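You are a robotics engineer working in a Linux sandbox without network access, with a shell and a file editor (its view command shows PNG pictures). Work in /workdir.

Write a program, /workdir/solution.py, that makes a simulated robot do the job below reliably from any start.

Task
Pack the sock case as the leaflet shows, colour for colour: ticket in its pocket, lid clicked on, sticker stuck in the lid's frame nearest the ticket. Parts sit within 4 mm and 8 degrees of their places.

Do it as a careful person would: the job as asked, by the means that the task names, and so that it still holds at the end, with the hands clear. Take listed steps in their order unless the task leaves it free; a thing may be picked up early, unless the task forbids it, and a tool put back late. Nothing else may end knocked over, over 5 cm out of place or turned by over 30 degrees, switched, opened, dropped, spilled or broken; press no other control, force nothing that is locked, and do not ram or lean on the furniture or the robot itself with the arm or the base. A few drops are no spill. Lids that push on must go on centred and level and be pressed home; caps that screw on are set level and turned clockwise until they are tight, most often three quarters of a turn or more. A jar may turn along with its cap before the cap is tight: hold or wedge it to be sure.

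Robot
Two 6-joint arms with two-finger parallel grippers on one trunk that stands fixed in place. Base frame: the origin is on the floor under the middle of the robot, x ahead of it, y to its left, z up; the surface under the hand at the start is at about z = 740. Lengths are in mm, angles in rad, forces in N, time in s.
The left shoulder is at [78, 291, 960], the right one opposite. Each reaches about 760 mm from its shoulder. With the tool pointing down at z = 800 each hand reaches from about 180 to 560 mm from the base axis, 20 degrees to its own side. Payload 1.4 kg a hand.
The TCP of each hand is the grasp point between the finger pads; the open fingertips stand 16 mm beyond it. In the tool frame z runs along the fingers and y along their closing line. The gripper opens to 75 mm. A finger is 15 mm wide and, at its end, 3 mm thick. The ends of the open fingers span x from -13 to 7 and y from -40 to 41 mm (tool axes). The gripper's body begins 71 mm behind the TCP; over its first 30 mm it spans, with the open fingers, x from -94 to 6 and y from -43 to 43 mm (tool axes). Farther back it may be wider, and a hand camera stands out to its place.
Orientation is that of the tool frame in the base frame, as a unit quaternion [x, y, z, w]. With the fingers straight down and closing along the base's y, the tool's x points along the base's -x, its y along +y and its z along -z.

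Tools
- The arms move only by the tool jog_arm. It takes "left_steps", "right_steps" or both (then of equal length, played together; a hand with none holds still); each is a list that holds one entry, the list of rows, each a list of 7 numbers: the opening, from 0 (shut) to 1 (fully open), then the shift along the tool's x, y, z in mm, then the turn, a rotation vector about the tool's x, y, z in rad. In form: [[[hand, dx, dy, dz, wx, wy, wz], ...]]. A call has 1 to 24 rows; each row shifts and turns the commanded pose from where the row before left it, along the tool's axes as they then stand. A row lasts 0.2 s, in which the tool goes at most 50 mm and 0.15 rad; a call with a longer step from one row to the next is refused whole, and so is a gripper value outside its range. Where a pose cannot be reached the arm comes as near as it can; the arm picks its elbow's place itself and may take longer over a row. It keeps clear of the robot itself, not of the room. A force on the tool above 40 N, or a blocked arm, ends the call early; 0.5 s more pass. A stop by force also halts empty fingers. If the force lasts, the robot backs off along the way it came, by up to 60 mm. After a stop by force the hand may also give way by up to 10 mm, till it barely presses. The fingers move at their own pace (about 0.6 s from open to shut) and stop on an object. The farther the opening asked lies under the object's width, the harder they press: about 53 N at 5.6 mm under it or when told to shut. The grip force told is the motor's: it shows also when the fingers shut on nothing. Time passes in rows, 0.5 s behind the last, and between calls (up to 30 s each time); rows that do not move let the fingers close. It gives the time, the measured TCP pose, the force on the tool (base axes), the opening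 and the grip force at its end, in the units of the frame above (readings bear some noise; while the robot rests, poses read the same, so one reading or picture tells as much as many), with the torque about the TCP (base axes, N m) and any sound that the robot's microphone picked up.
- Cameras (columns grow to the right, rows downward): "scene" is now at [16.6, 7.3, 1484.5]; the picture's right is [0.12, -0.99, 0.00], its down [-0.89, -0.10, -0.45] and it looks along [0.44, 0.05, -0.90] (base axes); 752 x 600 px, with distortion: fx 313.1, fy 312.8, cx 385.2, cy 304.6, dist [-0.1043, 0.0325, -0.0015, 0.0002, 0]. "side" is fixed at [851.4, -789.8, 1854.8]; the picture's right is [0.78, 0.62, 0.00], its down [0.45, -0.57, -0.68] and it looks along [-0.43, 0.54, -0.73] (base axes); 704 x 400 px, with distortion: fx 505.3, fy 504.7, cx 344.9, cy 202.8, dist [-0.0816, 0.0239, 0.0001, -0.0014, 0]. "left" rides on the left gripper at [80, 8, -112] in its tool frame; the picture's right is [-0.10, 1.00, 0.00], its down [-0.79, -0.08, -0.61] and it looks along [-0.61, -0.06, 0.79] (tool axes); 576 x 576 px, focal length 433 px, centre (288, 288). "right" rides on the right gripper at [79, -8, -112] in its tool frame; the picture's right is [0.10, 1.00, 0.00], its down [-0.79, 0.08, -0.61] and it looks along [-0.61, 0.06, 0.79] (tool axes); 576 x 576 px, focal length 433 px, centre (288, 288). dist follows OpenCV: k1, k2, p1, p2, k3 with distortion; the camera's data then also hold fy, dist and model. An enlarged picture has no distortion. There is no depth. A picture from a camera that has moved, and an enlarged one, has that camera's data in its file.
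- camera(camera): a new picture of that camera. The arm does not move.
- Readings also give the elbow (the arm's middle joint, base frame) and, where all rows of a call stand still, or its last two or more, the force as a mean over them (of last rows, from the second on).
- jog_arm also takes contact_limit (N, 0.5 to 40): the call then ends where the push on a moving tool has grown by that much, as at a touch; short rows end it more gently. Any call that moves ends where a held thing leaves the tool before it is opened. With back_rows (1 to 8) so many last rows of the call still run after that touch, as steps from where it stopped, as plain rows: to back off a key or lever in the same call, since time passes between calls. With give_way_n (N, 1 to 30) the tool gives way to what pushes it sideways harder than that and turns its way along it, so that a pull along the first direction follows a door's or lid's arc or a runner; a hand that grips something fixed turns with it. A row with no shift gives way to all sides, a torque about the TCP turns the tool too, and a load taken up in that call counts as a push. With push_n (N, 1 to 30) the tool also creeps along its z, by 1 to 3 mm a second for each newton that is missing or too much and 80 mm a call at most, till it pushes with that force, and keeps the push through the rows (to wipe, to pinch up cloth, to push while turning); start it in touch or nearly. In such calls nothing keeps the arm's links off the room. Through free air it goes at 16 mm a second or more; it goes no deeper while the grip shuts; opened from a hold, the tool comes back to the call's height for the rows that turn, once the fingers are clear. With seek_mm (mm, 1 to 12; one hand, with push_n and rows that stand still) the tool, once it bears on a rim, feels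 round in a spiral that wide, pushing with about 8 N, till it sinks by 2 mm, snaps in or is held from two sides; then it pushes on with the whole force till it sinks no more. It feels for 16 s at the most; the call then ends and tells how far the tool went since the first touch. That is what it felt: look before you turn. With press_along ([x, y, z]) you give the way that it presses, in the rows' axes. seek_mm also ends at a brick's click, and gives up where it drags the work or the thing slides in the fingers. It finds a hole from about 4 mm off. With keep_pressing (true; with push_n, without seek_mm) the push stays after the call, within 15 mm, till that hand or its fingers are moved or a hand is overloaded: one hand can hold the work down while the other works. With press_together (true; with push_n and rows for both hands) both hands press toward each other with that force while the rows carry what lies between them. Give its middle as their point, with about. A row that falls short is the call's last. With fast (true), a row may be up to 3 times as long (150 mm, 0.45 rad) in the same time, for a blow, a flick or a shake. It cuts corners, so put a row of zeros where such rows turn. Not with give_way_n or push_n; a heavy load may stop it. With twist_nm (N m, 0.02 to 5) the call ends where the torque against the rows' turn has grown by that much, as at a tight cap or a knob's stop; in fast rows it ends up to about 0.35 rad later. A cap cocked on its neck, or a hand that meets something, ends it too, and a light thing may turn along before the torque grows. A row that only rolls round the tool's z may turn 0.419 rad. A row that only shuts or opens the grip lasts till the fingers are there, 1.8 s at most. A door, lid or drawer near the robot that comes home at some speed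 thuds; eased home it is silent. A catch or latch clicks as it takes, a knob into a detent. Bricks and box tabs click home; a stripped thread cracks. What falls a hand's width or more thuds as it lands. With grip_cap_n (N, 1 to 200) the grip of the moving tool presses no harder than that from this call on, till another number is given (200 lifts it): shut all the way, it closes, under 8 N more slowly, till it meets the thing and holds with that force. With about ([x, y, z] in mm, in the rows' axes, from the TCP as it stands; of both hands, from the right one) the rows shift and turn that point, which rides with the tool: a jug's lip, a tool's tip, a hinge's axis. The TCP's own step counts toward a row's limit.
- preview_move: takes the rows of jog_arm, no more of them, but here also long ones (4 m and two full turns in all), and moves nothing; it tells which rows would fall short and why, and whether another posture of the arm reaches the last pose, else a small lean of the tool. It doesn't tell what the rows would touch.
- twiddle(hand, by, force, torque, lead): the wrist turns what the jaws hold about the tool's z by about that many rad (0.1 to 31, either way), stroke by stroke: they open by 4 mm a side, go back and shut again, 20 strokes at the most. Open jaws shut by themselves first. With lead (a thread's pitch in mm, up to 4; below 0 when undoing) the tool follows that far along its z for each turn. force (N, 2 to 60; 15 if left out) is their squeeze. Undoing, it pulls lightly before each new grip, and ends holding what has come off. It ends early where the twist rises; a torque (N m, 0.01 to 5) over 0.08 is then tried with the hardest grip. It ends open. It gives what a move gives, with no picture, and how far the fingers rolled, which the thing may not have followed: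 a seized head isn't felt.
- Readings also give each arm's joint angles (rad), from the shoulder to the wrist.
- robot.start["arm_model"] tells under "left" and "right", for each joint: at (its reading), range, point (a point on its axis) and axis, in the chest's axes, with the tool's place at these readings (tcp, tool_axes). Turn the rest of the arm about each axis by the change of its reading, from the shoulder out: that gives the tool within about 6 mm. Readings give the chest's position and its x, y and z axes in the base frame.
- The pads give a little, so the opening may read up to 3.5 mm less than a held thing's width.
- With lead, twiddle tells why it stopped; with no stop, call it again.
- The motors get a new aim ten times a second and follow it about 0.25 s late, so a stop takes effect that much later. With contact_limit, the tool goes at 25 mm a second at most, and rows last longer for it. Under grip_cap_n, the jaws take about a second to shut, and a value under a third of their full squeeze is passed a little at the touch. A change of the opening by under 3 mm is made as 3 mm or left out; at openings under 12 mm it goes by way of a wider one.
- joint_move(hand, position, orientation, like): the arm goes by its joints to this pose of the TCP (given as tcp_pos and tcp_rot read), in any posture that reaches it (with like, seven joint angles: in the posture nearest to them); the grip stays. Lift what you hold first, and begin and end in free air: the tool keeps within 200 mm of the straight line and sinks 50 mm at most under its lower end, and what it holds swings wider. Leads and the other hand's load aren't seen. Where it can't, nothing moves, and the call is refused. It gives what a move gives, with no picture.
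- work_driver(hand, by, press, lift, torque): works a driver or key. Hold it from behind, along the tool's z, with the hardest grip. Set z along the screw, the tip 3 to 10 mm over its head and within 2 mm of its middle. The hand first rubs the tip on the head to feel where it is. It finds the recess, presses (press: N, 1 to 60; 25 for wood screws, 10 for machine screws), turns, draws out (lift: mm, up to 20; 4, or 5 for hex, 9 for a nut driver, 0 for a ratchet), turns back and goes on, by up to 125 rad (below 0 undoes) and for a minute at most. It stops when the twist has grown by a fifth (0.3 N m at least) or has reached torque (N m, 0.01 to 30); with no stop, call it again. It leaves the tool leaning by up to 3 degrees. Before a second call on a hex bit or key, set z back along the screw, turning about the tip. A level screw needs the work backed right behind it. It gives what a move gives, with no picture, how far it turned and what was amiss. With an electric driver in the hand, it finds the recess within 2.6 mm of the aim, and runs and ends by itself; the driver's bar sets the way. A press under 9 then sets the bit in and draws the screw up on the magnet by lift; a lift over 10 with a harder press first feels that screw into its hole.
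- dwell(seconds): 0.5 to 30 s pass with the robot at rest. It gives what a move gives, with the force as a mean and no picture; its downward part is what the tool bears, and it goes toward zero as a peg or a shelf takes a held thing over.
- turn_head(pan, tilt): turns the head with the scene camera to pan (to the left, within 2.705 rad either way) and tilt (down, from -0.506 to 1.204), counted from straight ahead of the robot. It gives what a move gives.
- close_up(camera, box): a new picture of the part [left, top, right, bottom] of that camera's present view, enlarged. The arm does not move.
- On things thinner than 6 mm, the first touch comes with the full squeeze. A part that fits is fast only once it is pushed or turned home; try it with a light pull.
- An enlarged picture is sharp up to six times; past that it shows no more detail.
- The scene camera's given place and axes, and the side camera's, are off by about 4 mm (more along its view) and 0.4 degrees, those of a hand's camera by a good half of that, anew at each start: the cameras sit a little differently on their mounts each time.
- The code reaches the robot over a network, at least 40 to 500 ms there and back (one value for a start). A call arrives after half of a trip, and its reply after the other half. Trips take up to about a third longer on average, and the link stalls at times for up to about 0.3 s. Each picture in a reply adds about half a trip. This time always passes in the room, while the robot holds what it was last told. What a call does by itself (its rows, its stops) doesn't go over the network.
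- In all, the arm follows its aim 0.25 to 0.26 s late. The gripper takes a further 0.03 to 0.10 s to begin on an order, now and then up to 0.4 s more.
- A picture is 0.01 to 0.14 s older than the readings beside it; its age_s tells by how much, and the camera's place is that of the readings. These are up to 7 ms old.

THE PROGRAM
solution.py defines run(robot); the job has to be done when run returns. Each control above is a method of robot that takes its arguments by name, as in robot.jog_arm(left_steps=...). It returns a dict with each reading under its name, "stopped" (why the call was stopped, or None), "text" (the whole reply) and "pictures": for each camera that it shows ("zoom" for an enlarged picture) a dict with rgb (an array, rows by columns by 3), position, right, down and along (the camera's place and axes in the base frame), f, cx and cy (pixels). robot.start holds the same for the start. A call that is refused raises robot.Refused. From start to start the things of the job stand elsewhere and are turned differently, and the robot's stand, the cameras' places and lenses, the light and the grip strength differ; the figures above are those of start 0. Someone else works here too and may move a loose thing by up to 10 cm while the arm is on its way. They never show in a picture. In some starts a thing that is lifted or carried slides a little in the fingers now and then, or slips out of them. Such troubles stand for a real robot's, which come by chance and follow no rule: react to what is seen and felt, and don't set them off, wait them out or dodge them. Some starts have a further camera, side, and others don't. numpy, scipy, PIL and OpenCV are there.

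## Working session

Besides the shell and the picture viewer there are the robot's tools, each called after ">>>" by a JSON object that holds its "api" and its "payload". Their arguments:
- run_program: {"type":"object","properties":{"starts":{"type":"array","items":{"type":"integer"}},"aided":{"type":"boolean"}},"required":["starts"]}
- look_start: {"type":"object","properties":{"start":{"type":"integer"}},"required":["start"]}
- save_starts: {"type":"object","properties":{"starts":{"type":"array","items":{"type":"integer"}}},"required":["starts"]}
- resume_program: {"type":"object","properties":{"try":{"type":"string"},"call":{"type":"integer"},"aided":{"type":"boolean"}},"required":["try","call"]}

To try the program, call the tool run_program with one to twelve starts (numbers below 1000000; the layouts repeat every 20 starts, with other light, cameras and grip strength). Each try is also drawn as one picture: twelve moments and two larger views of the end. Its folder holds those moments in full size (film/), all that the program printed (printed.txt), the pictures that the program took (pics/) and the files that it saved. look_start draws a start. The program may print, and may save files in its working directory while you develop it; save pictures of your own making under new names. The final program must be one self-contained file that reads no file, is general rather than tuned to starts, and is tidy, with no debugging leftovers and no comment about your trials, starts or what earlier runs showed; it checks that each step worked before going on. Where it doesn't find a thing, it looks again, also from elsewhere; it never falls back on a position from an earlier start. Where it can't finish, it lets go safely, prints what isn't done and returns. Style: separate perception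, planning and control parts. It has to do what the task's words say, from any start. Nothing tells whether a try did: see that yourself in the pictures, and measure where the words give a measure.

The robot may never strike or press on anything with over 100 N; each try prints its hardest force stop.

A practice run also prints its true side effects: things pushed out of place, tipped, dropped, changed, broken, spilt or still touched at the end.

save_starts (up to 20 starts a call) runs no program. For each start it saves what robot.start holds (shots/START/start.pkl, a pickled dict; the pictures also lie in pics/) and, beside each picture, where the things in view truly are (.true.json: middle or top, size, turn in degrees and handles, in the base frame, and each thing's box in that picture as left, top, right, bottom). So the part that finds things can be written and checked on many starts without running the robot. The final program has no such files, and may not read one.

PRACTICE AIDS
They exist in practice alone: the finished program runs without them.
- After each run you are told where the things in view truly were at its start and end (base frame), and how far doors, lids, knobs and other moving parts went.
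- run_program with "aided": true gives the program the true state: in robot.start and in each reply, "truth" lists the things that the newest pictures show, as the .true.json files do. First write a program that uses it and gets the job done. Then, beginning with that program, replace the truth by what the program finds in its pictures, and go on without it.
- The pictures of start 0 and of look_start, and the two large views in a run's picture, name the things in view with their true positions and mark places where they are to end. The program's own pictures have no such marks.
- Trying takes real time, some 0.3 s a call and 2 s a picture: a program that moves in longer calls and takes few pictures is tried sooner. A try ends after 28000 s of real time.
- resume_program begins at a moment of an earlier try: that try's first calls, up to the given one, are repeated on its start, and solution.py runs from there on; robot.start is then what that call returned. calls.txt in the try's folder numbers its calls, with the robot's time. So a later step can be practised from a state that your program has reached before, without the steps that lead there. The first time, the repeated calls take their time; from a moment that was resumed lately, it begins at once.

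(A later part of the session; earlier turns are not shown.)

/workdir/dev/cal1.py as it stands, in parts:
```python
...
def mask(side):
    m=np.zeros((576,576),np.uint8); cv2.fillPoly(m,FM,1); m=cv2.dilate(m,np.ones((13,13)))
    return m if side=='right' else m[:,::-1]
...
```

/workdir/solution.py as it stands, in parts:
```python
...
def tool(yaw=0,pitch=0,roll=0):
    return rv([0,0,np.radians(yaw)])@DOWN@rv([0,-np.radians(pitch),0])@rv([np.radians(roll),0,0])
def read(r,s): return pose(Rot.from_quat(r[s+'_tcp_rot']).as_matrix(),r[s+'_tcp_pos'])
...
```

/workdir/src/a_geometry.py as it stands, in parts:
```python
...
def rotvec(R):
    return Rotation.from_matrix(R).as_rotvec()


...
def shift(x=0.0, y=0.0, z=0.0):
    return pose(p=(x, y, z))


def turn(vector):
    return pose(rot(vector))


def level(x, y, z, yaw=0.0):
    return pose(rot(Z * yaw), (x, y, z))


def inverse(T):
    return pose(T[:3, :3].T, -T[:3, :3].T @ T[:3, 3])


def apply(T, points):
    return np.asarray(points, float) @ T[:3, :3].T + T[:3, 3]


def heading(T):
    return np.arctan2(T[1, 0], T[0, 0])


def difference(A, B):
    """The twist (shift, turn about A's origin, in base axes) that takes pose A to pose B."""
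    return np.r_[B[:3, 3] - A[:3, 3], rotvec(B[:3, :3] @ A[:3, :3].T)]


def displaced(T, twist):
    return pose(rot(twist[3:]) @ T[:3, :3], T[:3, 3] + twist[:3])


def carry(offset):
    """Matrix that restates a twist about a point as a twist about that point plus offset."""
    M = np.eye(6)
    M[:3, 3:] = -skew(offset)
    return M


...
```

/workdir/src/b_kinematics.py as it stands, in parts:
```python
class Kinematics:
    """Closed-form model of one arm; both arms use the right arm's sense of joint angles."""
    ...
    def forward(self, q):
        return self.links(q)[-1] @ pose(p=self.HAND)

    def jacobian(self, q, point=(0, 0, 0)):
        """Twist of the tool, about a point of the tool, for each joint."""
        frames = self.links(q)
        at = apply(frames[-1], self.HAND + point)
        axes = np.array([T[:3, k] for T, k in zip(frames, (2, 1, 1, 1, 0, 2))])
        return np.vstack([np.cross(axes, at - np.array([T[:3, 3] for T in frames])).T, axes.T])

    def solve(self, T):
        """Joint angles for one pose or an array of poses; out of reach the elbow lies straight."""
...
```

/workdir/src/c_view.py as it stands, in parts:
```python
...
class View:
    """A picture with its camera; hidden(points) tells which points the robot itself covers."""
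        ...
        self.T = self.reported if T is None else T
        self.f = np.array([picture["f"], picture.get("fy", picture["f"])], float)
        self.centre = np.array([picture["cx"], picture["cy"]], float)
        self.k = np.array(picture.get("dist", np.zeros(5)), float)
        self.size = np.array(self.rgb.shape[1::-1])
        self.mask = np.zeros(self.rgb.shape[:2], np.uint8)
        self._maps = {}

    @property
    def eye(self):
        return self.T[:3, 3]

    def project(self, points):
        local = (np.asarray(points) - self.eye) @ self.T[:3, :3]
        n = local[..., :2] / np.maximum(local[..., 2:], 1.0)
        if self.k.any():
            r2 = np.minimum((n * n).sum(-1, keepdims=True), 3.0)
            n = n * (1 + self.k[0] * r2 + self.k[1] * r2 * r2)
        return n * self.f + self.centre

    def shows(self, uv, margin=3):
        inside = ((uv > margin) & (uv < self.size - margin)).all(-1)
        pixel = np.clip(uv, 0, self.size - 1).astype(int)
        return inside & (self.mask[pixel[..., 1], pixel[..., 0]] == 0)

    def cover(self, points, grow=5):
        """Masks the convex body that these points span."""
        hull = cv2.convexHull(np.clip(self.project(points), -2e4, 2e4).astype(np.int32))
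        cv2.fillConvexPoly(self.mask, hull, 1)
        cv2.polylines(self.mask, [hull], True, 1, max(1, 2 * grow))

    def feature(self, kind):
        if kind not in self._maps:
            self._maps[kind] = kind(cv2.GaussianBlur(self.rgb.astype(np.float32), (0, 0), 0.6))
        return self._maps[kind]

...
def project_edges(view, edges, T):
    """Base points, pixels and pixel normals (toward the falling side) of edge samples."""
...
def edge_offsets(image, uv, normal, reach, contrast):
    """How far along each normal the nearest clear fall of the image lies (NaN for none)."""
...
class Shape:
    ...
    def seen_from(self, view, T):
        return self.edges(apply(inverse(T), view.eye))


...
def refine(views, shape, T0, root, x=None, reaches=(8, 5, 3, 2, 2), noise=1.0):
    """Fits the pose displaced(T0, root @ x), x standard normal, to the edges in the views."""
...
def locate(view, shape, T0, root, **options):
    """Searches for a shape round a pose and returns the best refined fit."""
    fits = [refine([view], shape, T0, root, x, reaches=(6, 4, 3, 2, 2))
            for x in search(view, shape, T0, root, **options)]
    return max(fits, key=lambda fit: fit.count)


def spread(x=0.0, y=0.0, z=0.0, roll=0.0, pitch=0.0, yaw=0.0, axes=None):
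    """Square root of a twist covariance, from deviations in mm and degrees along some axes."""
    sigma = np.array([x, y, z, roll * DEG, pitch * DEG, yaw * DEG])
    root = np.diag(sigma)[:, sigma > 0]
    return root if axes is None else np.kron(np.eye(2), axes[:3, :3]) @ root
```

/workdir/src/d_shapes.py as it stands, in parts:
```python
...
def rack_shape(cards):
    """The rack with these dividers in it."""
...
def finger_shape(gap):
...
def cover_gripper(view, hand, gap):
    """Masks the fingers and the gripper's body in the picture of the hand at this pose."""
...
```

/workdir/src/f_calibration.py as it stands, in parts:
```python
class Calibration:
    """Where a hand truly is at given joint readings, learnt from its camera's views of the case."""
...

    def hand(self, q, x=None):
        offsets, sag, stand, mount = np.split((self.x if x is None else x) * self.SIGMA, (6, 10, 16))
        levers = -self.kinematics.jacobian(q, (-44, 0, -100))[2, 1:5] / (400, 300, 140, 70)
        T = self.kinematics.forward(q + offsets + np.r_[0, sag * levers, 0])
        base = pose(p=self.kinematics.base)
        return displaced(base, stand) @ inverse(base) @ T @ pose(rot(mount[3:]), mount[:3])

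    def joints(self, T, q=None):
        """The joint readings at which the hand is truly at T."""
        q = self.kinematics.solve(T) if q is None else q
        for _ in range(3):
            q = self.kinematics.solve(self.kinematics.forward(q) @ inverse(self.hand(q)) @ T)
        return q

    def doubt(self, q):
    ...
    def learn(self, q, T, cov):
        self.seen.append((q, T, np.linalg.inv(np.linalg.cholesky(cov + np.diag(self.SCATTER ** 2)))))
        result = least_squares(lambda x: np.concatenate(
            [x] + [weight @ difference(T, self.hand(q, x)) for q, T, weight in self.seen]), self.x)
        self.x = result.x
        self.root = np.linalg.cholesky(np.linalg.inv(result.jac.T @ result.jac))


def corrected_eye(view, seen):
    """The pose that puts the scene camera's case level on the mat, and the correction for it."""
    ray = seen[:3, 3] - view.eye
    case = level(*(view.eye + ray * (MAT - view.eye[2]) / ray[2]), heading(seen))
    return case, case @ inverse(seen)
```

View /workdir/view/a.png

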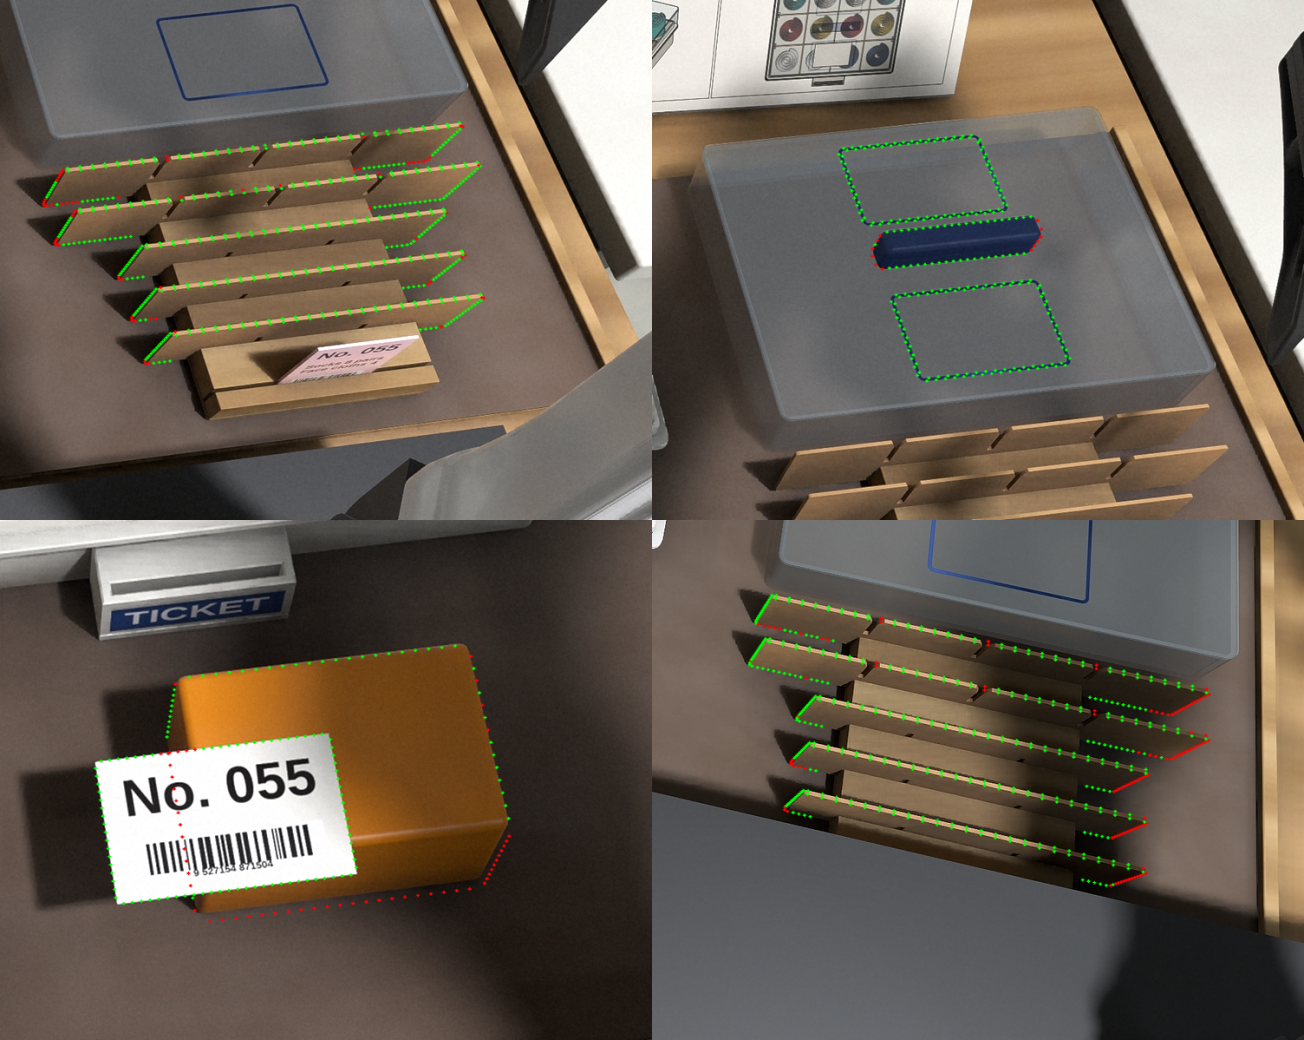

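```bash
cd /workdir/src; cat > g_planning.py <<'E'
# =============================================================================================
# Planning
# =============================================================================================


def lattice(xs, ys, zs):
    return np.array(list(itertools.product(xs, ys, zs)), float)


GRIPPER_BODY = np.vstack([
    lattice((-94, -69, -44, -19, 6), (-43, -21, 0, 21, 43), (-71, -86, -101)),
    lattice((-76, -44, -12), (-32, 0, 32), (-125, -150, -175, -200)),
    lattice((30, 60), (-25, 0, 25), (-112,)),
    lattice((0,), (-30, 0, 30), (0,))[:, None] + [(97, 0, -99), (111, 0, -117), (77, 0, -143)],
][:3] + [np.array([(x, y, z) for x, z in ((97, -99), (111, -117), (77, -143))
                   for y in (-30, 0, 30)], float)])


class Obstacle:
    """An upright box, which a radius widens and rounds in plan."""

    def __init__(self, T, half, height, radius=0.0):
        self.T, self.half, self.height, self.radius = T, np.array(half, float), height, radius

    def distance(self, points):
        local = apply(inverse(self.T), points)
        beyond = np.abs(local[..., :2]) - self.half
        plan = (np.linalg.norm(np.maximum(beyond, 0), axis=-1) + np.minimum(beyond.max(-1), 0)
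                - self.radius)
        up = np.abs(local[..., 2] - self.height / 2) - self.height / 2
        return np.hypot(np.maximum(plan, 0), np.maximum(up, 0)) + np.minimum(np.maximum(plan, up), 0)


BASE_PLATE = Obstacle(shift(0, 0, 850), (150, 400), 50)
TABLE_TOP = Obstacle(shift(0, 0, 0), (2000, 2000), MAT)


def clearance(poses, points, obstacles):
    """For each hand pose, the least distance of these tool points from the obstacles."""
    placed = points @ np.swapaxes(poses[..., :3, :3], -1, -2) + poses[..., None, :3, 3]
    return np.min([obstacle.distance(placed).min(-1) for obstacle in obstacles], 0)


def merit(arm, routes, obstacles):
    """How well an arm can take each route (an array of hand poses): 1 is easy, 0 is just so."""
    room = arm.room(routes).min(-1)
    free = clearance(routes, GRIPPER_BODY, obstacles + [BASE_PLATE, TABLE_TOP]).min(-1)
    return np.minimum(np.minimum((room - 0.05) / 0.25, (free - 3) / 15), 1)


def best_route(arms, options, obstacles):
    """Of options (cost, hand poses, choice) the best: its merit, the arm and the choice."""
    routes = np.array([route for _, route, _ in options])
    costs = np.array([cost for cost, _, _ in options])
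    best = None
    for rank, arm in enumerate(arms):
        merits = merit(arm, routes, obstacles)
        scores = np.where(merits > 0, merits - costs - 0.3 * rank, merits - 9)
        k = int(scores.argmax())
        if best is None or scores[k] > best[0]:
            best = (scores[k], merits[k], arm, options[k][2])
    return best[1:]


def raised(T, height):
    return shift(z=height) @ T


def plan_view(arm, target, yaw, distance, obstacles, lowest=880.0):
    """A hand pose, near the given yaw and distance, whose camera looks at the target."""
    sight = np.array([-0.5, 0.0, 0.866])
    options = []
    for swing, pitch, farther in itertools.product((0, -15, 15, -30, 30, -50, 50), range(-20, 41, 5),
                                                   (0, -30, 40, 80, 130)):
        T = tool(yaw + swing * DEG, pitch * DEG)
        T[:3, 3] = target - T[:3, :3] @ (sight * (distance + farther) + arm.mount[:3, 3])
        if T[2, 3] >= lowest:
            options.append((abs(swing) / 60 + abs(pitch - 10) / 100 + abs(farther) / 200, [T], T))
    good, _, T = best_route([arm], options, obstacles)
    return T if good > 0 else None


def card_grasp(card, end, pitch, inset):
    """The hand on a card's top edge, inset from one end, with its camera beyond that end."""
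    return shift(0, end * (card.length / 2 - inset), card.height - 3) @ tool(-end * np.pi / 2, pitch)


def plan_divider(arms, card, source, target, obstacles):
    """The arm, the grasp and the way round in which a divider is best taken to its place."""
    options = []
    for end, flip, pitch, inset in itertools.product((1, -1), (0, np.pi), range(-15, 41, 5), (30, 42)):
        if inset > 30 and card.length < 200:
            continue
        grasp, place = card_grasp(card, end, pitch * DEG, inset), target @ turn(Z * flip)
        route = [source @ grasp, raised(source @ grasp, 50), place @ grasp, raised(place @ grasp, 70)]
        options.append((abs(pitch - 10) / 100 + (inset - 30) / 100, route, (grasp, place)))
    return best_route(arms, options, obstacles)


E
python3 - <<'E'
s=open('g_planning.py').read()
a=s.index('GRIPPER_BODY = np.vstack(['); b=s.index('class Obstacle')
s=s[:a]+'''GRIPPER_BODY = np.vstack([
    lattice((-94, -69, -44, -19, 6), (-43, -21, 0, 21, 43), (-71, -86, -101)),
    lattice((-76, -44, -12), (-32, 0, 32), (-125, -150, -175, -200)),
    lattice((30, 60), (-25, 0, 25), (-112,)),
    [(x, y, z) for x, z in ((97, -99), (111, -117), (77, -143)) for y in (-30, 0, 30)]])


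'''+s[b:]
open('g_planning.py','w').write(s)
E
cat > h_control.py <<'E'
# =============================================================================================
# Control
# =============================================================================================


class Trouble(Exception):
    """A step didn't go as it should."""


def reading(reply, side):
    return pose(Rotation.from_quat(reply[side + "_tcp_rot"]).as_matrix(), reply[side + "_tcp_pos"])


class Arm:
    """One arm, moved in true poses; its joints' friction is met by commanding past each aim."""

    FRICTION = np.array([5.5, 23.0, 14.0, 13.0, 12.0, 12.0]) * 1e-3
    FULL_GAP = 75.0

    def __init__(self, robot, side):
        self.robot, self.side = robot, side
        self.kinematics = Kinematics(robot.start["arm_model"][side])
        self.calibration = Calibration(self.kinematics)
        self.command = reading(robot.start, side)
        self.given_mount = inverse(self.command) @ View(robot.start["pictures"][side]).T
        self.mount = self.given_mount
        self.opening = 1.0
        self.lead = np.array([-self.FRICTION, self.FRICTION])
        self.way = np.zeros(6)
        self.note(robot.start)

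    def note(self, reply):
        self.q = self.kinematics.solve(reading(reply, self.side))
        self.gap = reply[self.side + "_finger_gap"]
        self.force = np.array(reply[self.side + "_ft_force"])
        self.text = reply.get("text", "")

    @property
    def pose(self):
        return self.calibration.hand(self.q)

    def room(self, poses):
        return self.kinematics.room(self.kinematics.solve(poses) - self.calibration.offsets)

    def look(self, box=None):
        """A picture from the hand's camera, posed where that truly is, the gripper masked."""
        if box is None:
            view = View(self.robot.camera(camera=self.side)["pictures"][self.side])
            self.q = self.kinematics.solve(view.reported @ inverse(self.given_mount))
        else:
            view = View(self.robot.close_up(camera=self.side, box=box)["pictures"]["zoom"])
        view.T = (self.pose @ self.mount @ inverse(self.given_mount)
                  @ inverse(self.kinematics.forward(self.q)) @ view.reported)
        cover_gripper(view, self.pose, self.gap)
        return view

    def doubt(self, point):
        """Square root of the covariance of the error with which a thing at this point is seen."""
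        return 1.3 * carry(point - self.pose[:3, 3]) @ self.calibration.doubt(self.q)

    def jog(self, rows, **options):
        reply = self.robot.jog_arm(**{self.side + "_steps": [rows]}, **options)
        self.note(reply)
        for line in self.text.split("\n"):  #D
            if not line.startswith(("left", "right", "time_s", "chest", "head")): print("   !", line[:300])  #D
        return reply

    def send(self, aims, **options):
        """Commands these joint angles one after the other, in rows of the tool's own axes."""
        limits, rows = self.kinematics.limits, []
        for q in aims:
            aim = self.kinematics.forward(np.clip(q, limits[:, 0] + 0.02, limits[:, 1] - 0.02))
            twist = difference(self.command, aim)
            count = int(max(np.linalg.norm(twist[:3]) / 48, np.linalg.norm(twist[3:]) / 0.145)) + 1
            for _ in range(count):
                axes = self.command[:3, :3].T / count
                rows.append([self.opening, *(axes @ twist[:3]).tolist(), *(axes @ twist[3:]).tolist()])
                self.command = displaced(self.command, twist / count)
        for first in range(0, len(rows), 24):
            stopped = self.jog(rows[first:first + 24], **options)["stopped"]
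            if stopped:
                self.rest()
                raise Trouble(f"the {self.side} arm was stopped: {stopped}")

    def rest(self):
        """Takes the pose that the arm has come to as its command."""
        self.command, self.way = self.kinematics.forward(self.q), np.zeros(6)

    def leads(self):
        return np.where(self.way > 0, self.lead[1], np.where(self.way < 0, self.lead[0],
                                                             self.lead.mean(0)))

    def follow(self, path, free=True, **options):
        """Follows joint angles; in free air it learns how far the joints trail their commands."""
        if min(self.kinematics.room(np.array(path))) < min(0.0, self.kinematics.room(self.q)):
            raise Trouble(f"the {self.side} arm can't reach there")
        last, run, aims = self.q.copy(), np.zeros(6), []
        for q in path:
            step = np.where(np.abs(q - last) > 0.0015, q - last, 0)
            run = np.where(step * self.way < 0, 0, run) + np.abs(step)
            self.way = np.where(step != 0, np.sign(step), self.way)
            last += step
            aims.append(q + self.leads())
        self.send(aims + aims[-1:] * 2, **options)
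        if free:
            trail = self.way * np.clip(self.way * (aims[-1] - self.q), 0, 2 * self.FRICTION)
            for side, way in zip(self.lead, (-1, 1)):
                side += np.where((run > 0.02) & (self.way == way), 0.4 * (trail - side), 0)

    def line(self, start, end, step):
        twist = difference(start, end)
        count = int(max(np.linalg.norm(twist[:3]) / step, np.linalg.norm(twist[3:]) * 250 / step)) + 1
        return [self.calibration.joints(displaced(start, twist * (k + 1) / count)) for k in range(count)]

    def move(self, *poses, step=20.0, **options):
        """Moves the hand in straight lines through these poses."""
        path = []
        for start, end in zip((self.pose,) + poses, poses):
            path += path[-1:] + self.line(start, end, step)
        self.follow(path, **options)

    def travel(self, T, height):
        """Takes the hand up to a height, round to over the pose and down to it."""
        start, end = (self.highest(P, max(height, P[2, 3])) for P in (self.pose, T))
        qa, qb = self.calibration.joints(start), self.calibration.joints(end)
        count = int(max(np.linalg.norm(difference(start, end)[:3]) / 30, np.abs(qb - qa).max() / 0.11)) + 1
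        path = self.line(self.pose, start, 20.0)
        path += path[-1:]
        for share in np.linspace(0, 1, count + 1)[1:]:
            q = qa + (qb - qa) * share
            P = self.calibration.hand(q)
            floor = start[2, 3] + (end[2, 3] - start[2, 3]) * share
            path.append(q if P[2, 3] >= floor else self.calibration.joints(self.highest(P, floor)))
        self.follow(path + path[-1:] + self.line(end, T, 20.0))

    def highest(self, T, height):
        """The pose straight over T that comes nearest to the height."""
        poses = np.array([raised(T, up) for up in np.linspace(0, height - T[2, 3], 20)])
        fits = self.room(poses) > min(0.06, self.room(T) - 0.001)
        return poses[np.flatnonzero(np.cumprod(fits))[-1]]

    def settle(self, T, within, point=(0, 0, 0), axes=np.eye(4), tries=10):
        """Creeps to a pose till a point of the hand is within (mm, degrees; along axes) of its aim."""
        weight = np.kron(np.eye(2), axes[:3, :3].T) / (np.array(within) * np.repeat((1, DEG), 3))[:, None]
        at = pose(p=point)
        for attempt in range(tries + 1):
            error = weight @ difference(self.pose @ at, T @ at)
            if np.abs(error).max() < 1 or attempt == tries:
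                print("     settle", attempt, np.round(error * within, 1))  #D
                return np.abs(error).max() < 1
            J = weight @ self.kinematics.jacobian(self.q, point)
            active = np.ones(6, bool)
            for _ in range(2):
                A = J * active
                step = np.linalg.solve(A.T @ A + np.eye(6) / 0.012 ** 2, A.T @ error)
                active &= (step * self.way > 0) | (np.abs(step) > 0.0012)
            step = 0.8 * step * active
            turned = active & (step * self.way <= 0)
            self.way = np.where(turned, np.sign(step), self.way)
            push = np.where(turned, 0.9 * self.leads(), self.kinematics.solve(self.command) - self.q)
            self.send([self.q + np.clip(push, -2 * self.FRICTION, 2 * self.FRICTION) + step] * 2)

    def grip(self, gap, force=200.0):
        self.opening = min(gap / self.FULL_GAP, 1.0)
        self.jog([[self.opening, 0, 0, 0, 0, 0, 0]] * 3, grip_cap_n=force)


class SceneCamera:
    """Close-ups from the head's camera, posed where that truly is."""

    def __init__(self, robot):
        self.robot = robot
        self.whole = View(robot.start["pictures"]["scene"])
        self.correction = np.eye(4)

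    def look(self, T, half, height=60.0):
        """A close-up of the box that stands on the pose."""
        corners = apply(inverse(self.correction) @ T,
                        lattice((-half[0], 0, half[0]), (-half[1], 0, half[1]), (0, height)))
        uv = np.clip(self.whole.project(corners), 0, self.whole.size)
        box = np.r_[uv.min(0), uv.max(0)].tolist()
        view = View(self.robot.close_up(camera="scene", box=box)["pictures"]["zoom"])
        view.T = self.correction @ view.reported
        return view


E
python3 - <<'E'
s=open('f_calibration.py').read()
s=s.replace('''    def hand(self, q, x=None):''','''    @property
    def offsets(self):
        return self.x[:6] * self.OFFSETS

    def hand(self, q, x=None):''').replace('''    def joints(self, T, q=None):
        """The joint readings at which the hand is truly at T."""
        q = self.kinematics.solve(T) if q is None else q
        for _ in range(3):
            q = self.kinematics.solve(self.kinematics.forward(q) @ inverse(self.hand(q)) @ T)
        return q
''','''    def joints(self, T):
        """The joint readings at which the hand is truly at T."""
        aim = self.kinematics.solve(T)
        q = aim - self.offsets
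        for _ in range(3):
            q = q + aim - self.kinematics.solve(self.hand(q))
        return q
''')
open('f_calibration.py','w').write(s)
E
cat > k_job.py <<'E'
# =============================================================================================
# The job
# =============================================================================================

TRAVEL_HEIGHT = 895.0
LONG_PLACES = [level(x, 0, CASE_FLOOR) for x in (29, -29)]
SHORT_PLACES = [level(0, y, CASE_FLOOR, np.pi / 2) for y in (58, 0, -58)]


def dump(name, view, *pairs):  #D
    im = view.rgb.copy()  #D
    for shape, T in pairs:  #D
        P, uv, n = project_edges(view, shape.seen_from(view, T), T); ok = view.shows(uv)  #D
        off = edge_offsets(view.feature(shape.feature), uv, n, 3, shape.contrast)  #D
        for u, o, s in zip(uv, off, ok):  #D
            if np.abs(u).max() < 3000: cv2.circle(im, (int((u[0]-.5)*16), int((u[1]-.5)*16)), 12, (0,0,255) if not s else (0,255,0) if abs(o) < 1 else (255,0,0), -1, cv2.LINE_AA, 4)  #D
    dump.n = getattr(dump, "n", 0) + 1  #D
    cv2.imwrite("d%03d_%s.png" % (dump.n, name), im[..., ::-1])  #D
    import pickle; maps, view._maps = view._maps, {}  #D
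    pickle.dump((view.__dict__, [T for _, T in pairs]), open("d%03d_%s.pkl" % (dump.n, name), "wb")); view._maps = maps  #D
def xyt(T): return np.round(np.r_[T[:3, 3], rotvec(T[:3, :3]) / DEG], 1)  #D
np.set_printoptions(suppress=True, precision=2, linewidth=170)  #D


class Bench:
    """The robot with what it knows of the things before it."""

    def __init__(self, robot):
        self.left, self.right = Arm(robot, "left"), Arm(robot, "right")
        self.scene = SceneCamera(robot)
        self.case = self.rack = self.lid = None
        self.racked = LONG_DIVIDERS + SHORT_DIVIDERS

    def park(self, arm):
        side = np.sign(arm.kinematics.base[1])
        place = shift(270, side * 490, 980) @ tool(side * 25 * DEG)
        if np.abs(difference(arm.pose, place)[:3]).max() > 40:
            arm.travel(place, TRAVEL_HEIGHT)

    def obstacles(self):
        return [Obstacle(self.case, CASE_FLANGE, CASE_RIM)]

    def find_case(self):
        wide = self.scene.look(level(450, 0, MAT), (330, 560))
        rough = locate(wide, CASE, level(480, 0, MAT), spread(90, 100, yaw=12), draws=40000, first=10)
        view = self.scene.look(rough.T, (135, 150))
        fit = refine([view], CASE, rough.T, spread(5, 5, 6, 0.5, 0.5, 2), reaches=(12, 8, 5, 3, 2, 2))
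        if fit.share < 0.6:
            raise Trouble("the case isn't found")
        self.case, correction = corrected_eye(view, fit.T)
        self.scene.correction = correction @ self.scene.correction
        print("case", xyt(self.case), fit.share)  #D

    def track_case(self):
        view = self.scene.look(self.case, (135, 150))
        fit = locate(view, CASE, self.case, spread(5, 5, yaw=2), draws=1500)
        print("case", xyt(fit.T), round(fit.share, 2))  #D
        self.case = fit.T
        return view

    def find_rack(self):
        shape = rack_shape(self.racked)
        if self.rack is None:
            wide = self.scene.look(level(450, -250, MAT), (300, 330))
            self.rack = locate(wide, shape, level(300, -300, MAT), spread(70, 100, yaw=10), draws=30000, first=8).T
        view = self.scene.look(self.rack, (100, 140))
        fit = locate(view, shape, self.rack, spread(3, 3, yaw=1), draws=1000)
        print("rack", xyt(fit.T), round(fit.share, 2))  #D
        self.rack = fit.T

    def calibrate(self, arm):
        """Learns the arm's errors from views of the case, and its camera's from its fingers."""
        centre = apply(self.case, (0, 0, 30))
        toward = np.arctan2(*(centre - arm.kinematics.base)[1::-1])
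        square = heading(self.case)
        across = square - np.sign(arm.kinematics.base[1]) * np.pi / 2
        sights = []
        for yaw, distance in ((toward, 330), (square, 280), (across, 300), (toward, 240)):
            T = plan_view(arm, centre, yaw, distance, self.obstacles())
            if T is None:
                continue
            arm.travel(T, TRAVEL_HEIGHT)
            view = arm.look()
            fit = locate(view, CASE, self.case, arm.doubt(self.case[:3, 3]),
                         draws=4000 if sights else 20000, first=14 if sights else 25, keep=6)
            print("  cal", xyt(T)[:3], round(fit.share, 2), fit.count, np.round(difference(self.case, fit.T) * [1, 1, 1, 57, 57, 57], 1))  #D
            dump("cal", view, (CASE, fit.T))  #D
            if fit.share < 0.5:
                continue
            eye = self.case @ inverse(fit.T) @ view.T
            B = carry(arm.pose[:3, 3] - fit.T[:3, 3])
            sights.append((arm.q, eye, 4 * B @ fit.cov @ B.T, view))
            arm.calibration.learn(arm.q, eye @ inverse(arm.mount), sights[-1][2])
        if len(sights) < 2:
            raise Trouble(f"the {arm.side} hand's camera doesn't show the case")
        for *_, view in sights:
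            view.T, view.mask = arm.given_mount, np.zeros_like(view.mask)
        fingers = refine([sight[3] for sight in sights], finger_shape(arm.gap), np.eye(4),
                         spread(3, 3, 3), reaches=(16, 12, 8, 5, 3, 2, 2))
        print("  fingers", xyt(fingers.T)[:3], round(fingers.share, 2))  #D
        arm.mount = inverse(fingers.T) @ arm.given_mount
        arm.calibration = Calibration(arm.kinematics)
        for q, eye, cov, _ in sights:
            arm.calibration.learn(q, eye @ inverse(arm.mount), cov)
        print("  offsets", arm.calibration.offsets / DEG)  #D


def see_held(arm, view, card, held):
    """Where the card lies in the hand, measured round where it was last known to lie."""
    T = arm.pose @ held
    fit = locate(view, card.held, T, spread(0.25, 3, 3, roll=2, pitch=0.2, yaw=0.15, axes=T), draws=1500, first=8)
    print("   held", round(fit.share, 2), fit.count, xyt(inverse(T) @ fit.T), fit.doubt((0, 0, 0)))  #D
    return fit


def take_card(bench, arm, card, grasp):
    """Takes a card out of the rack; returns its pose in the hand."""
    source = bench.rack @ shift(card.slot, 0, RACK_FLOOR)
    arm.grip(20)
    arm.travel(raised(source @ grasp, 35), TRAVEL_HEIGHT)
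    view = arm.look()
    fit = locate(view, card.racked, source, np.hstack([spread(2.5, 2.5, 0.7, 0.3, 0.3, 0.6)]), draws=1500)
    print("   racked", round(fit.share, 2), fit.count, xyt(inverse(source) @ fit.T))  #D
    dump("racked", view, (card.racked, fit.T))  #D
    source = fit.T
    arm.move(source @ grasp, step=10)
    arm.settle(source @ grasp, (0.8, 2, 1.5, 1.5, 0.6, 0.5), axes=source)
    hand = arm.pose
    arm.grip(0)
    print("   gap", arm.gap, xyt(inverse(source) @ arm.pose @ inverse(grasp)))  #D
    off = difference(np.eye(4), inverse(source @ grasp @ inverse(grasp)) @ hand @ inverse(grasp))
    held = inverse(displaced(np.eye(4), off * (0, 1, 1, 1, 0, 0)) @ grasp)
    arm.move(raised(arm.pose, 30), step=8)
    return held


def insert_divider(bench, card, target):
    source = bench.rack @ shift(card.slot, 0, RACK_FLOOR)
    good, arm, (grasp, place) = plan_divider([bench.right], card, source, bench.case @ target, bench.obstacles())
    print(card.name, "merit", good, xyt(grasp))  #D
    held = take_card(bench, arm, card, grasp)
    place = inverse(bench.case) @ place
    end = np.sign(grasp[1, 3])
    corner = shift(0, end * card.length / 2, 0)
    play = (CASE_INNER[1] if card.length > 200 else CASE_INNER[0]) - card.length / 2
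    case = bench.case

    def hand(gap, height, tilt):
        """The hand's pose with the near lower corner that far from the wall and over the rim."""
        at = shift(0, end * (play - gap), CASE_RIM - CASE_FLOOR + height)
        return case @ place @ at @ corner @ turn(-X * end * tilt * DEG) @ inverse(corner) @ inverse(held)

    tilt = 14 / card.length / DEG
    arm.travel(hand(2.5, 12, tilt), TRAVEL_HEIGHT)
    for height in (5,):
        view = arm.look()
        fit = see_held(arm, view, card, held)
        held = inverse(arm.pose) @ fit.T
        view.cover(apply(fit.T, card.corners()))
        seen = locate(view, CASE, case, spread(3, 3, 1.5, 0.5, 0.5, 1), draws=1500)
        print("   case", round(seen.share, 2), seen.count, xyt(inverse(case) @ seen.T), seen.doubt(apply(place @ corner, (0, 0, 45))))  #D
        case = seen.T
        view.mask[:] = 0; cover_gripper(view, arm.pose, arm.gap); dump("hover", view, (CASE, case), (card.held, fit.T))  #D
        arm.move(hand(2.5, height, tilt), step=5)
        arm.settle(hand(2.5, height, tilt), (0.7, 0.8, 1.5, 0.7, 0.7, 0.3), (held @ corner)[:3, 3], case @ place)
    arm.move(hand(2.5, -5, tilt), step=4, free=False)
    arm.settle(hand(2.5, -5, tilt), (1, 1.2, 1.5, 1, 1, 0.3), (held @ corner)[:3, 3], case @ place, tries=3)
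    bench.scene.look(bench.case, (135, 150))  #D
    arm.move(hand(-1, -6, tilt), hand(-1.5, -8, 0), step=3, free=False)
    print("   level", xyt(inverse(case @ place) @ arm.pose @ held))  #D
    bench.scene.look(bench.case, (135, 150))  #D
    arm.move(hand(0, -41, 0), step=5, free=False)
    print("   down", xyt(inverse(case @ place) @ arm.pose @ held), arm.force)  #D
    arm.grip(16)
    arm.move(raised(arm.pose, 45), step=12)
    return arm


def run(robot):
    bench = Bench(robot)
    bench.park(bench.left)
    bench.park(bench.right)
    bench.find_case()
    bench.calibrate(bench.right)
    bench.park(bench.right)
    for card, target in zip(LONG_DIVIDERS + SHORT_DIVIDERS, LONG_PLACES + SHORT_PLACES):
        bench.find_rack()
        arm = insert_divider(bench, card, target)
        bench.racked.remove(card)
        bench.park(arm)
        bench.track_case()
E
cat > /workdir/dev/build.sh <<'E'
#!/bin/bash
cd /workdir; if [ "$1" = final ]; then cat src/*.py | grep -v '#D$' | cat -s | python3 -c "
import sys,re; s=sys.stdin.read(); s=re.sub(r'\n+(?=(class |def |# ===|# ---))','\n\n\n',s); print(s,end='')" > solution.py; else cat src/*.py > solution.py; [ -n "$1" ] && cat dev/$1 >> solution.py; fi; python3 -m py_compile solution.py
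E
chmod +x /workdir/dev/build.sh; /workdir/dev/build.sh
```

```text
(no output)
```

>>> {"api": "run_program", "payload": {"starts": [0]}}

```text
start 0: the program ran to its end; ended at 297 s after 138 calls; force stops 0; side effects: none; picture: runs/012_start0/film.png
truly, at the start (base frame, mm): long divider middle [346.0, -310.0, 774.0], turned -90.0 degrees; long divider middle [321.0, -310.0, 774.0], turned -90.0 degrees; short divider middle [296.0, -310.0, 774.0], turned -90.0 degrees; short divider middle [271.0, -310.0, 774.0], turned -90.0 degrees; short divider middle [246.0, -310.0, 774.0], turned -90.0 degrees; pink ticket middle [221.0, -310.0, 786.0], turned -90.0 degrees; teal rolled face cloth middle [297.0, 288.0, 782.0], turned -4.0 degrees; white rolled face cloth middle [447.0, 164.0, 782.0], turned -164.0 degrees; white rolled face cloth middle [499.0, 368.0, 782.0], turned 179.0 degrees; teal rolled face cloth middle [321.0, 367.0, 782.0], turned -179.0 degrees; red sock roll middle [415.0, 246.0, 782.0], turned 98.0 degrees; yellow sock roll middle [540.0, 285.0, 782.0], turned 10.0 degrees; red sock roll middle [415.0, 410.0, 782.0], turned -168.0 degrees; yellow sock roll middle [415.0, 328.0, 782.0], turned -121.0 degrees; black sock roll middle [258.0, 81.0, 782.0], turned 27.0 degrees; black sock roll middle [302.0, 176.0, 782.0], turned -7.0 degrees
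truly, at the end (base frame, mm): long divider middle [486.0, -11.0, 774.0], turned -90.0 degrees; long divider middle [428.0, -10.0, 774.0], turned -90.0 degrees; short divider middle [457.0, 48.0, 774.0], turned 0.0 degrees; short divider middle [457.0, -10.0, 774.0], turned 180.0 degrees; short divider middle [457.0, -63.0, 794.0], turned 0.0 degrees; pink ticket middle [225.0, -311.0, 786.0], turned -89.0 degrees; teal rolled face cloth middle [297.0, 288.0, 782.0], turned -4.0 degrees; white rolled face cloth middle [447.0, 164.0, 782.0], turned -164.0 degrees; white rolled face cloth middle [499.0, 368.0, 782.0], turned 179.0 degrees; teal rolled face cloth middle [321.0, 367.0, 782.0], turned -179.0 degrees; red sock roll middle [415.0, 246.0, 782.0], turned 98.0 degrees; yellow sock roll middle [540.0, 285.0, 782.0], turned 10.0 degrees; red sock roll middle [415.0, 410.0, 782.0], turned -168.0 degrees; yellow sock roll middle [415.0, 328.0, 782.0], turned -121.0 degrees; black sock roll middle [258.0, 81.0, 782.0], turned 27.0 degrees; black sock roll middle [302.0, 176.0, 782.0], turned -7.0 degrees

rack [ 285.2 -304.7  749.     0.     0.     0.6] 0.8
long divider merit 1.0 [   0.   -84.    39.  -124.7  124.7    5.4]
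   racked 0.83 82 [-9.2 -3.7 -0.   0.   0.   0.3]
     settle 3 [ 0.7 -0.2  0.4 -0.2 -0.3 -0.3]
   gap 1.0 [-0.3  0.3 -0.2  0.1  0.1  0.1]
   held 1.0 46 [-0.  -0.9 -0.1  0.3 -0.   0. ] [0.19 1.15 2.48]
   case 0.83 152 [-2.7 -0.1 -1.8  0.3 -0.1 -0.2] [0.22 0.08 0.19]
     settle 1 [-0.2 -0.2 -0.9 -0.2  0.1 -0.2]
     settle 0 [-0.1 -0.5 -0.9  0.  -0.1  0. ]
   level [ 1.8  0.4 39.2  0.8 -0.7  0.1]
   down [ 0.2  0.8  5.9  0.3 -0.2  0.1] [ 0.7 -0.6  2.3]
case [457.2  -6.  749.    0.    0.    0.2] 0.98
rack [ 285.4 -304.8  749.     0.     0.     0.9] 0.8
short divider merit 1.0 [  0.   54.5  39.  122.  122.  -10.7]
   racked 0.76 67 [-7.7 -0.5  0.   0.   0.   0.1]
     settle 1 [-0.   0.7  0.   0.2  0.1 -0. ]
   gap 1.3 [ 1.4 -0.5  0.3 -0.1 -0.1  0.1]
   held 0.47 21 [-0.1 -1.7 -0.4  0.1 -0.   0.1] [1.51 0.2  2.39]
   case 0.78 90 [ 0.7 -1.  -0.3  0.2 -0.1 -0. ] [0.27 0.4  0.58]
     settle 1 [ 0.3  0.  -0.3  0.1 -0.1 -0. ]
     settle 1 [-0.3 -0.3  0.7 -0.  -0.  -0. ]
   level [ 1.9  2.3 38.5 -0.6 -0.2 -0.2]
   down [ 0.5  2.1  5.4 -0.2  0.1 -0.1] [-1.1  0.5  2. ]
case [457.1  -6.  749.    0.    0.    0.2] 0.98
rack [ 287.  -305.2  749.     0.     0.     0.5] 0.7
short divider merit 1.0 [   0.   -54.5   39.  -122.   122.    10.7]
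   racked 0.77 68 [-9.  -2.1 -0.   0.  -0.   0.4]
     settle 5 [-0.8  1.7 -0.2 -0.1 -0.1  0.3]
   gap 1.3 [ 0.6 -1.7  0.   0.1  0.1 -0.3]
   held 0.49 22 [ 0.   0.  -0.7  0.4  0.   0. ] [1.57 0.19 2.41]
   case 0.94 157 [-1.  -1.  -1.2 -0.3 -0.1 -0.2] [0.07 0.24 0.17]
     settle 3 [-0.2 -0.2  0.8 -0.3  0.  -0. ]
     settle 0 [-0.7  1.1 -1.4  0.1 -0.1  0.1]
   level [-2.5 -0.1 40.5  1.1  0.4 -0.1]
   down [-0.3 -0.3  5.7  0.4  0.2 -0.1] [-0.4  0.6  3. ]
case [457.1  -5.9 749.    0.    0.    0.2] 0.98
rack [ 287.8 -305.3  749.     0.     0.     0.7] 0.74
short divider merit 1.0 [  0.   54.5  39.  124.7 124.7  -5.4]
   racked 0.67 43 [-7.7 -4.9  0.1  0.   0.1  0.4]
     settle 0 [ 0.6  0.1 -0.5 -0.1 -0.3 -0.2]
   gap 1.3 [-0.8 -0.1  0.2  0.   0.3  0.2]
   held 0.59 29 [ 0.   2.  -0.6 -0.8  0.  -0. ] [1.35 0.19 2.43]
   case 0.92 144 [-2.8 -0.6 -1.7 -0.5  0.1  0.1] [0.11 0.22 0.38]
     settle 0 [-0.5  0.5 -0.7  0.3  0.1  0. ]
     settle 2 [ 0.8  0.5  0.6 -0.   0.2  0.2]
   level [ 2.7  0.3 38.5 -0.9 -0.5 -0.1]
   down [ 3.8 -1.9 14.5 -0.9 -0.6 -0. ] [0.3 0.9 7.4]
case [457.1  -5.9 749.    0.    0.    0.3] 0.97
```

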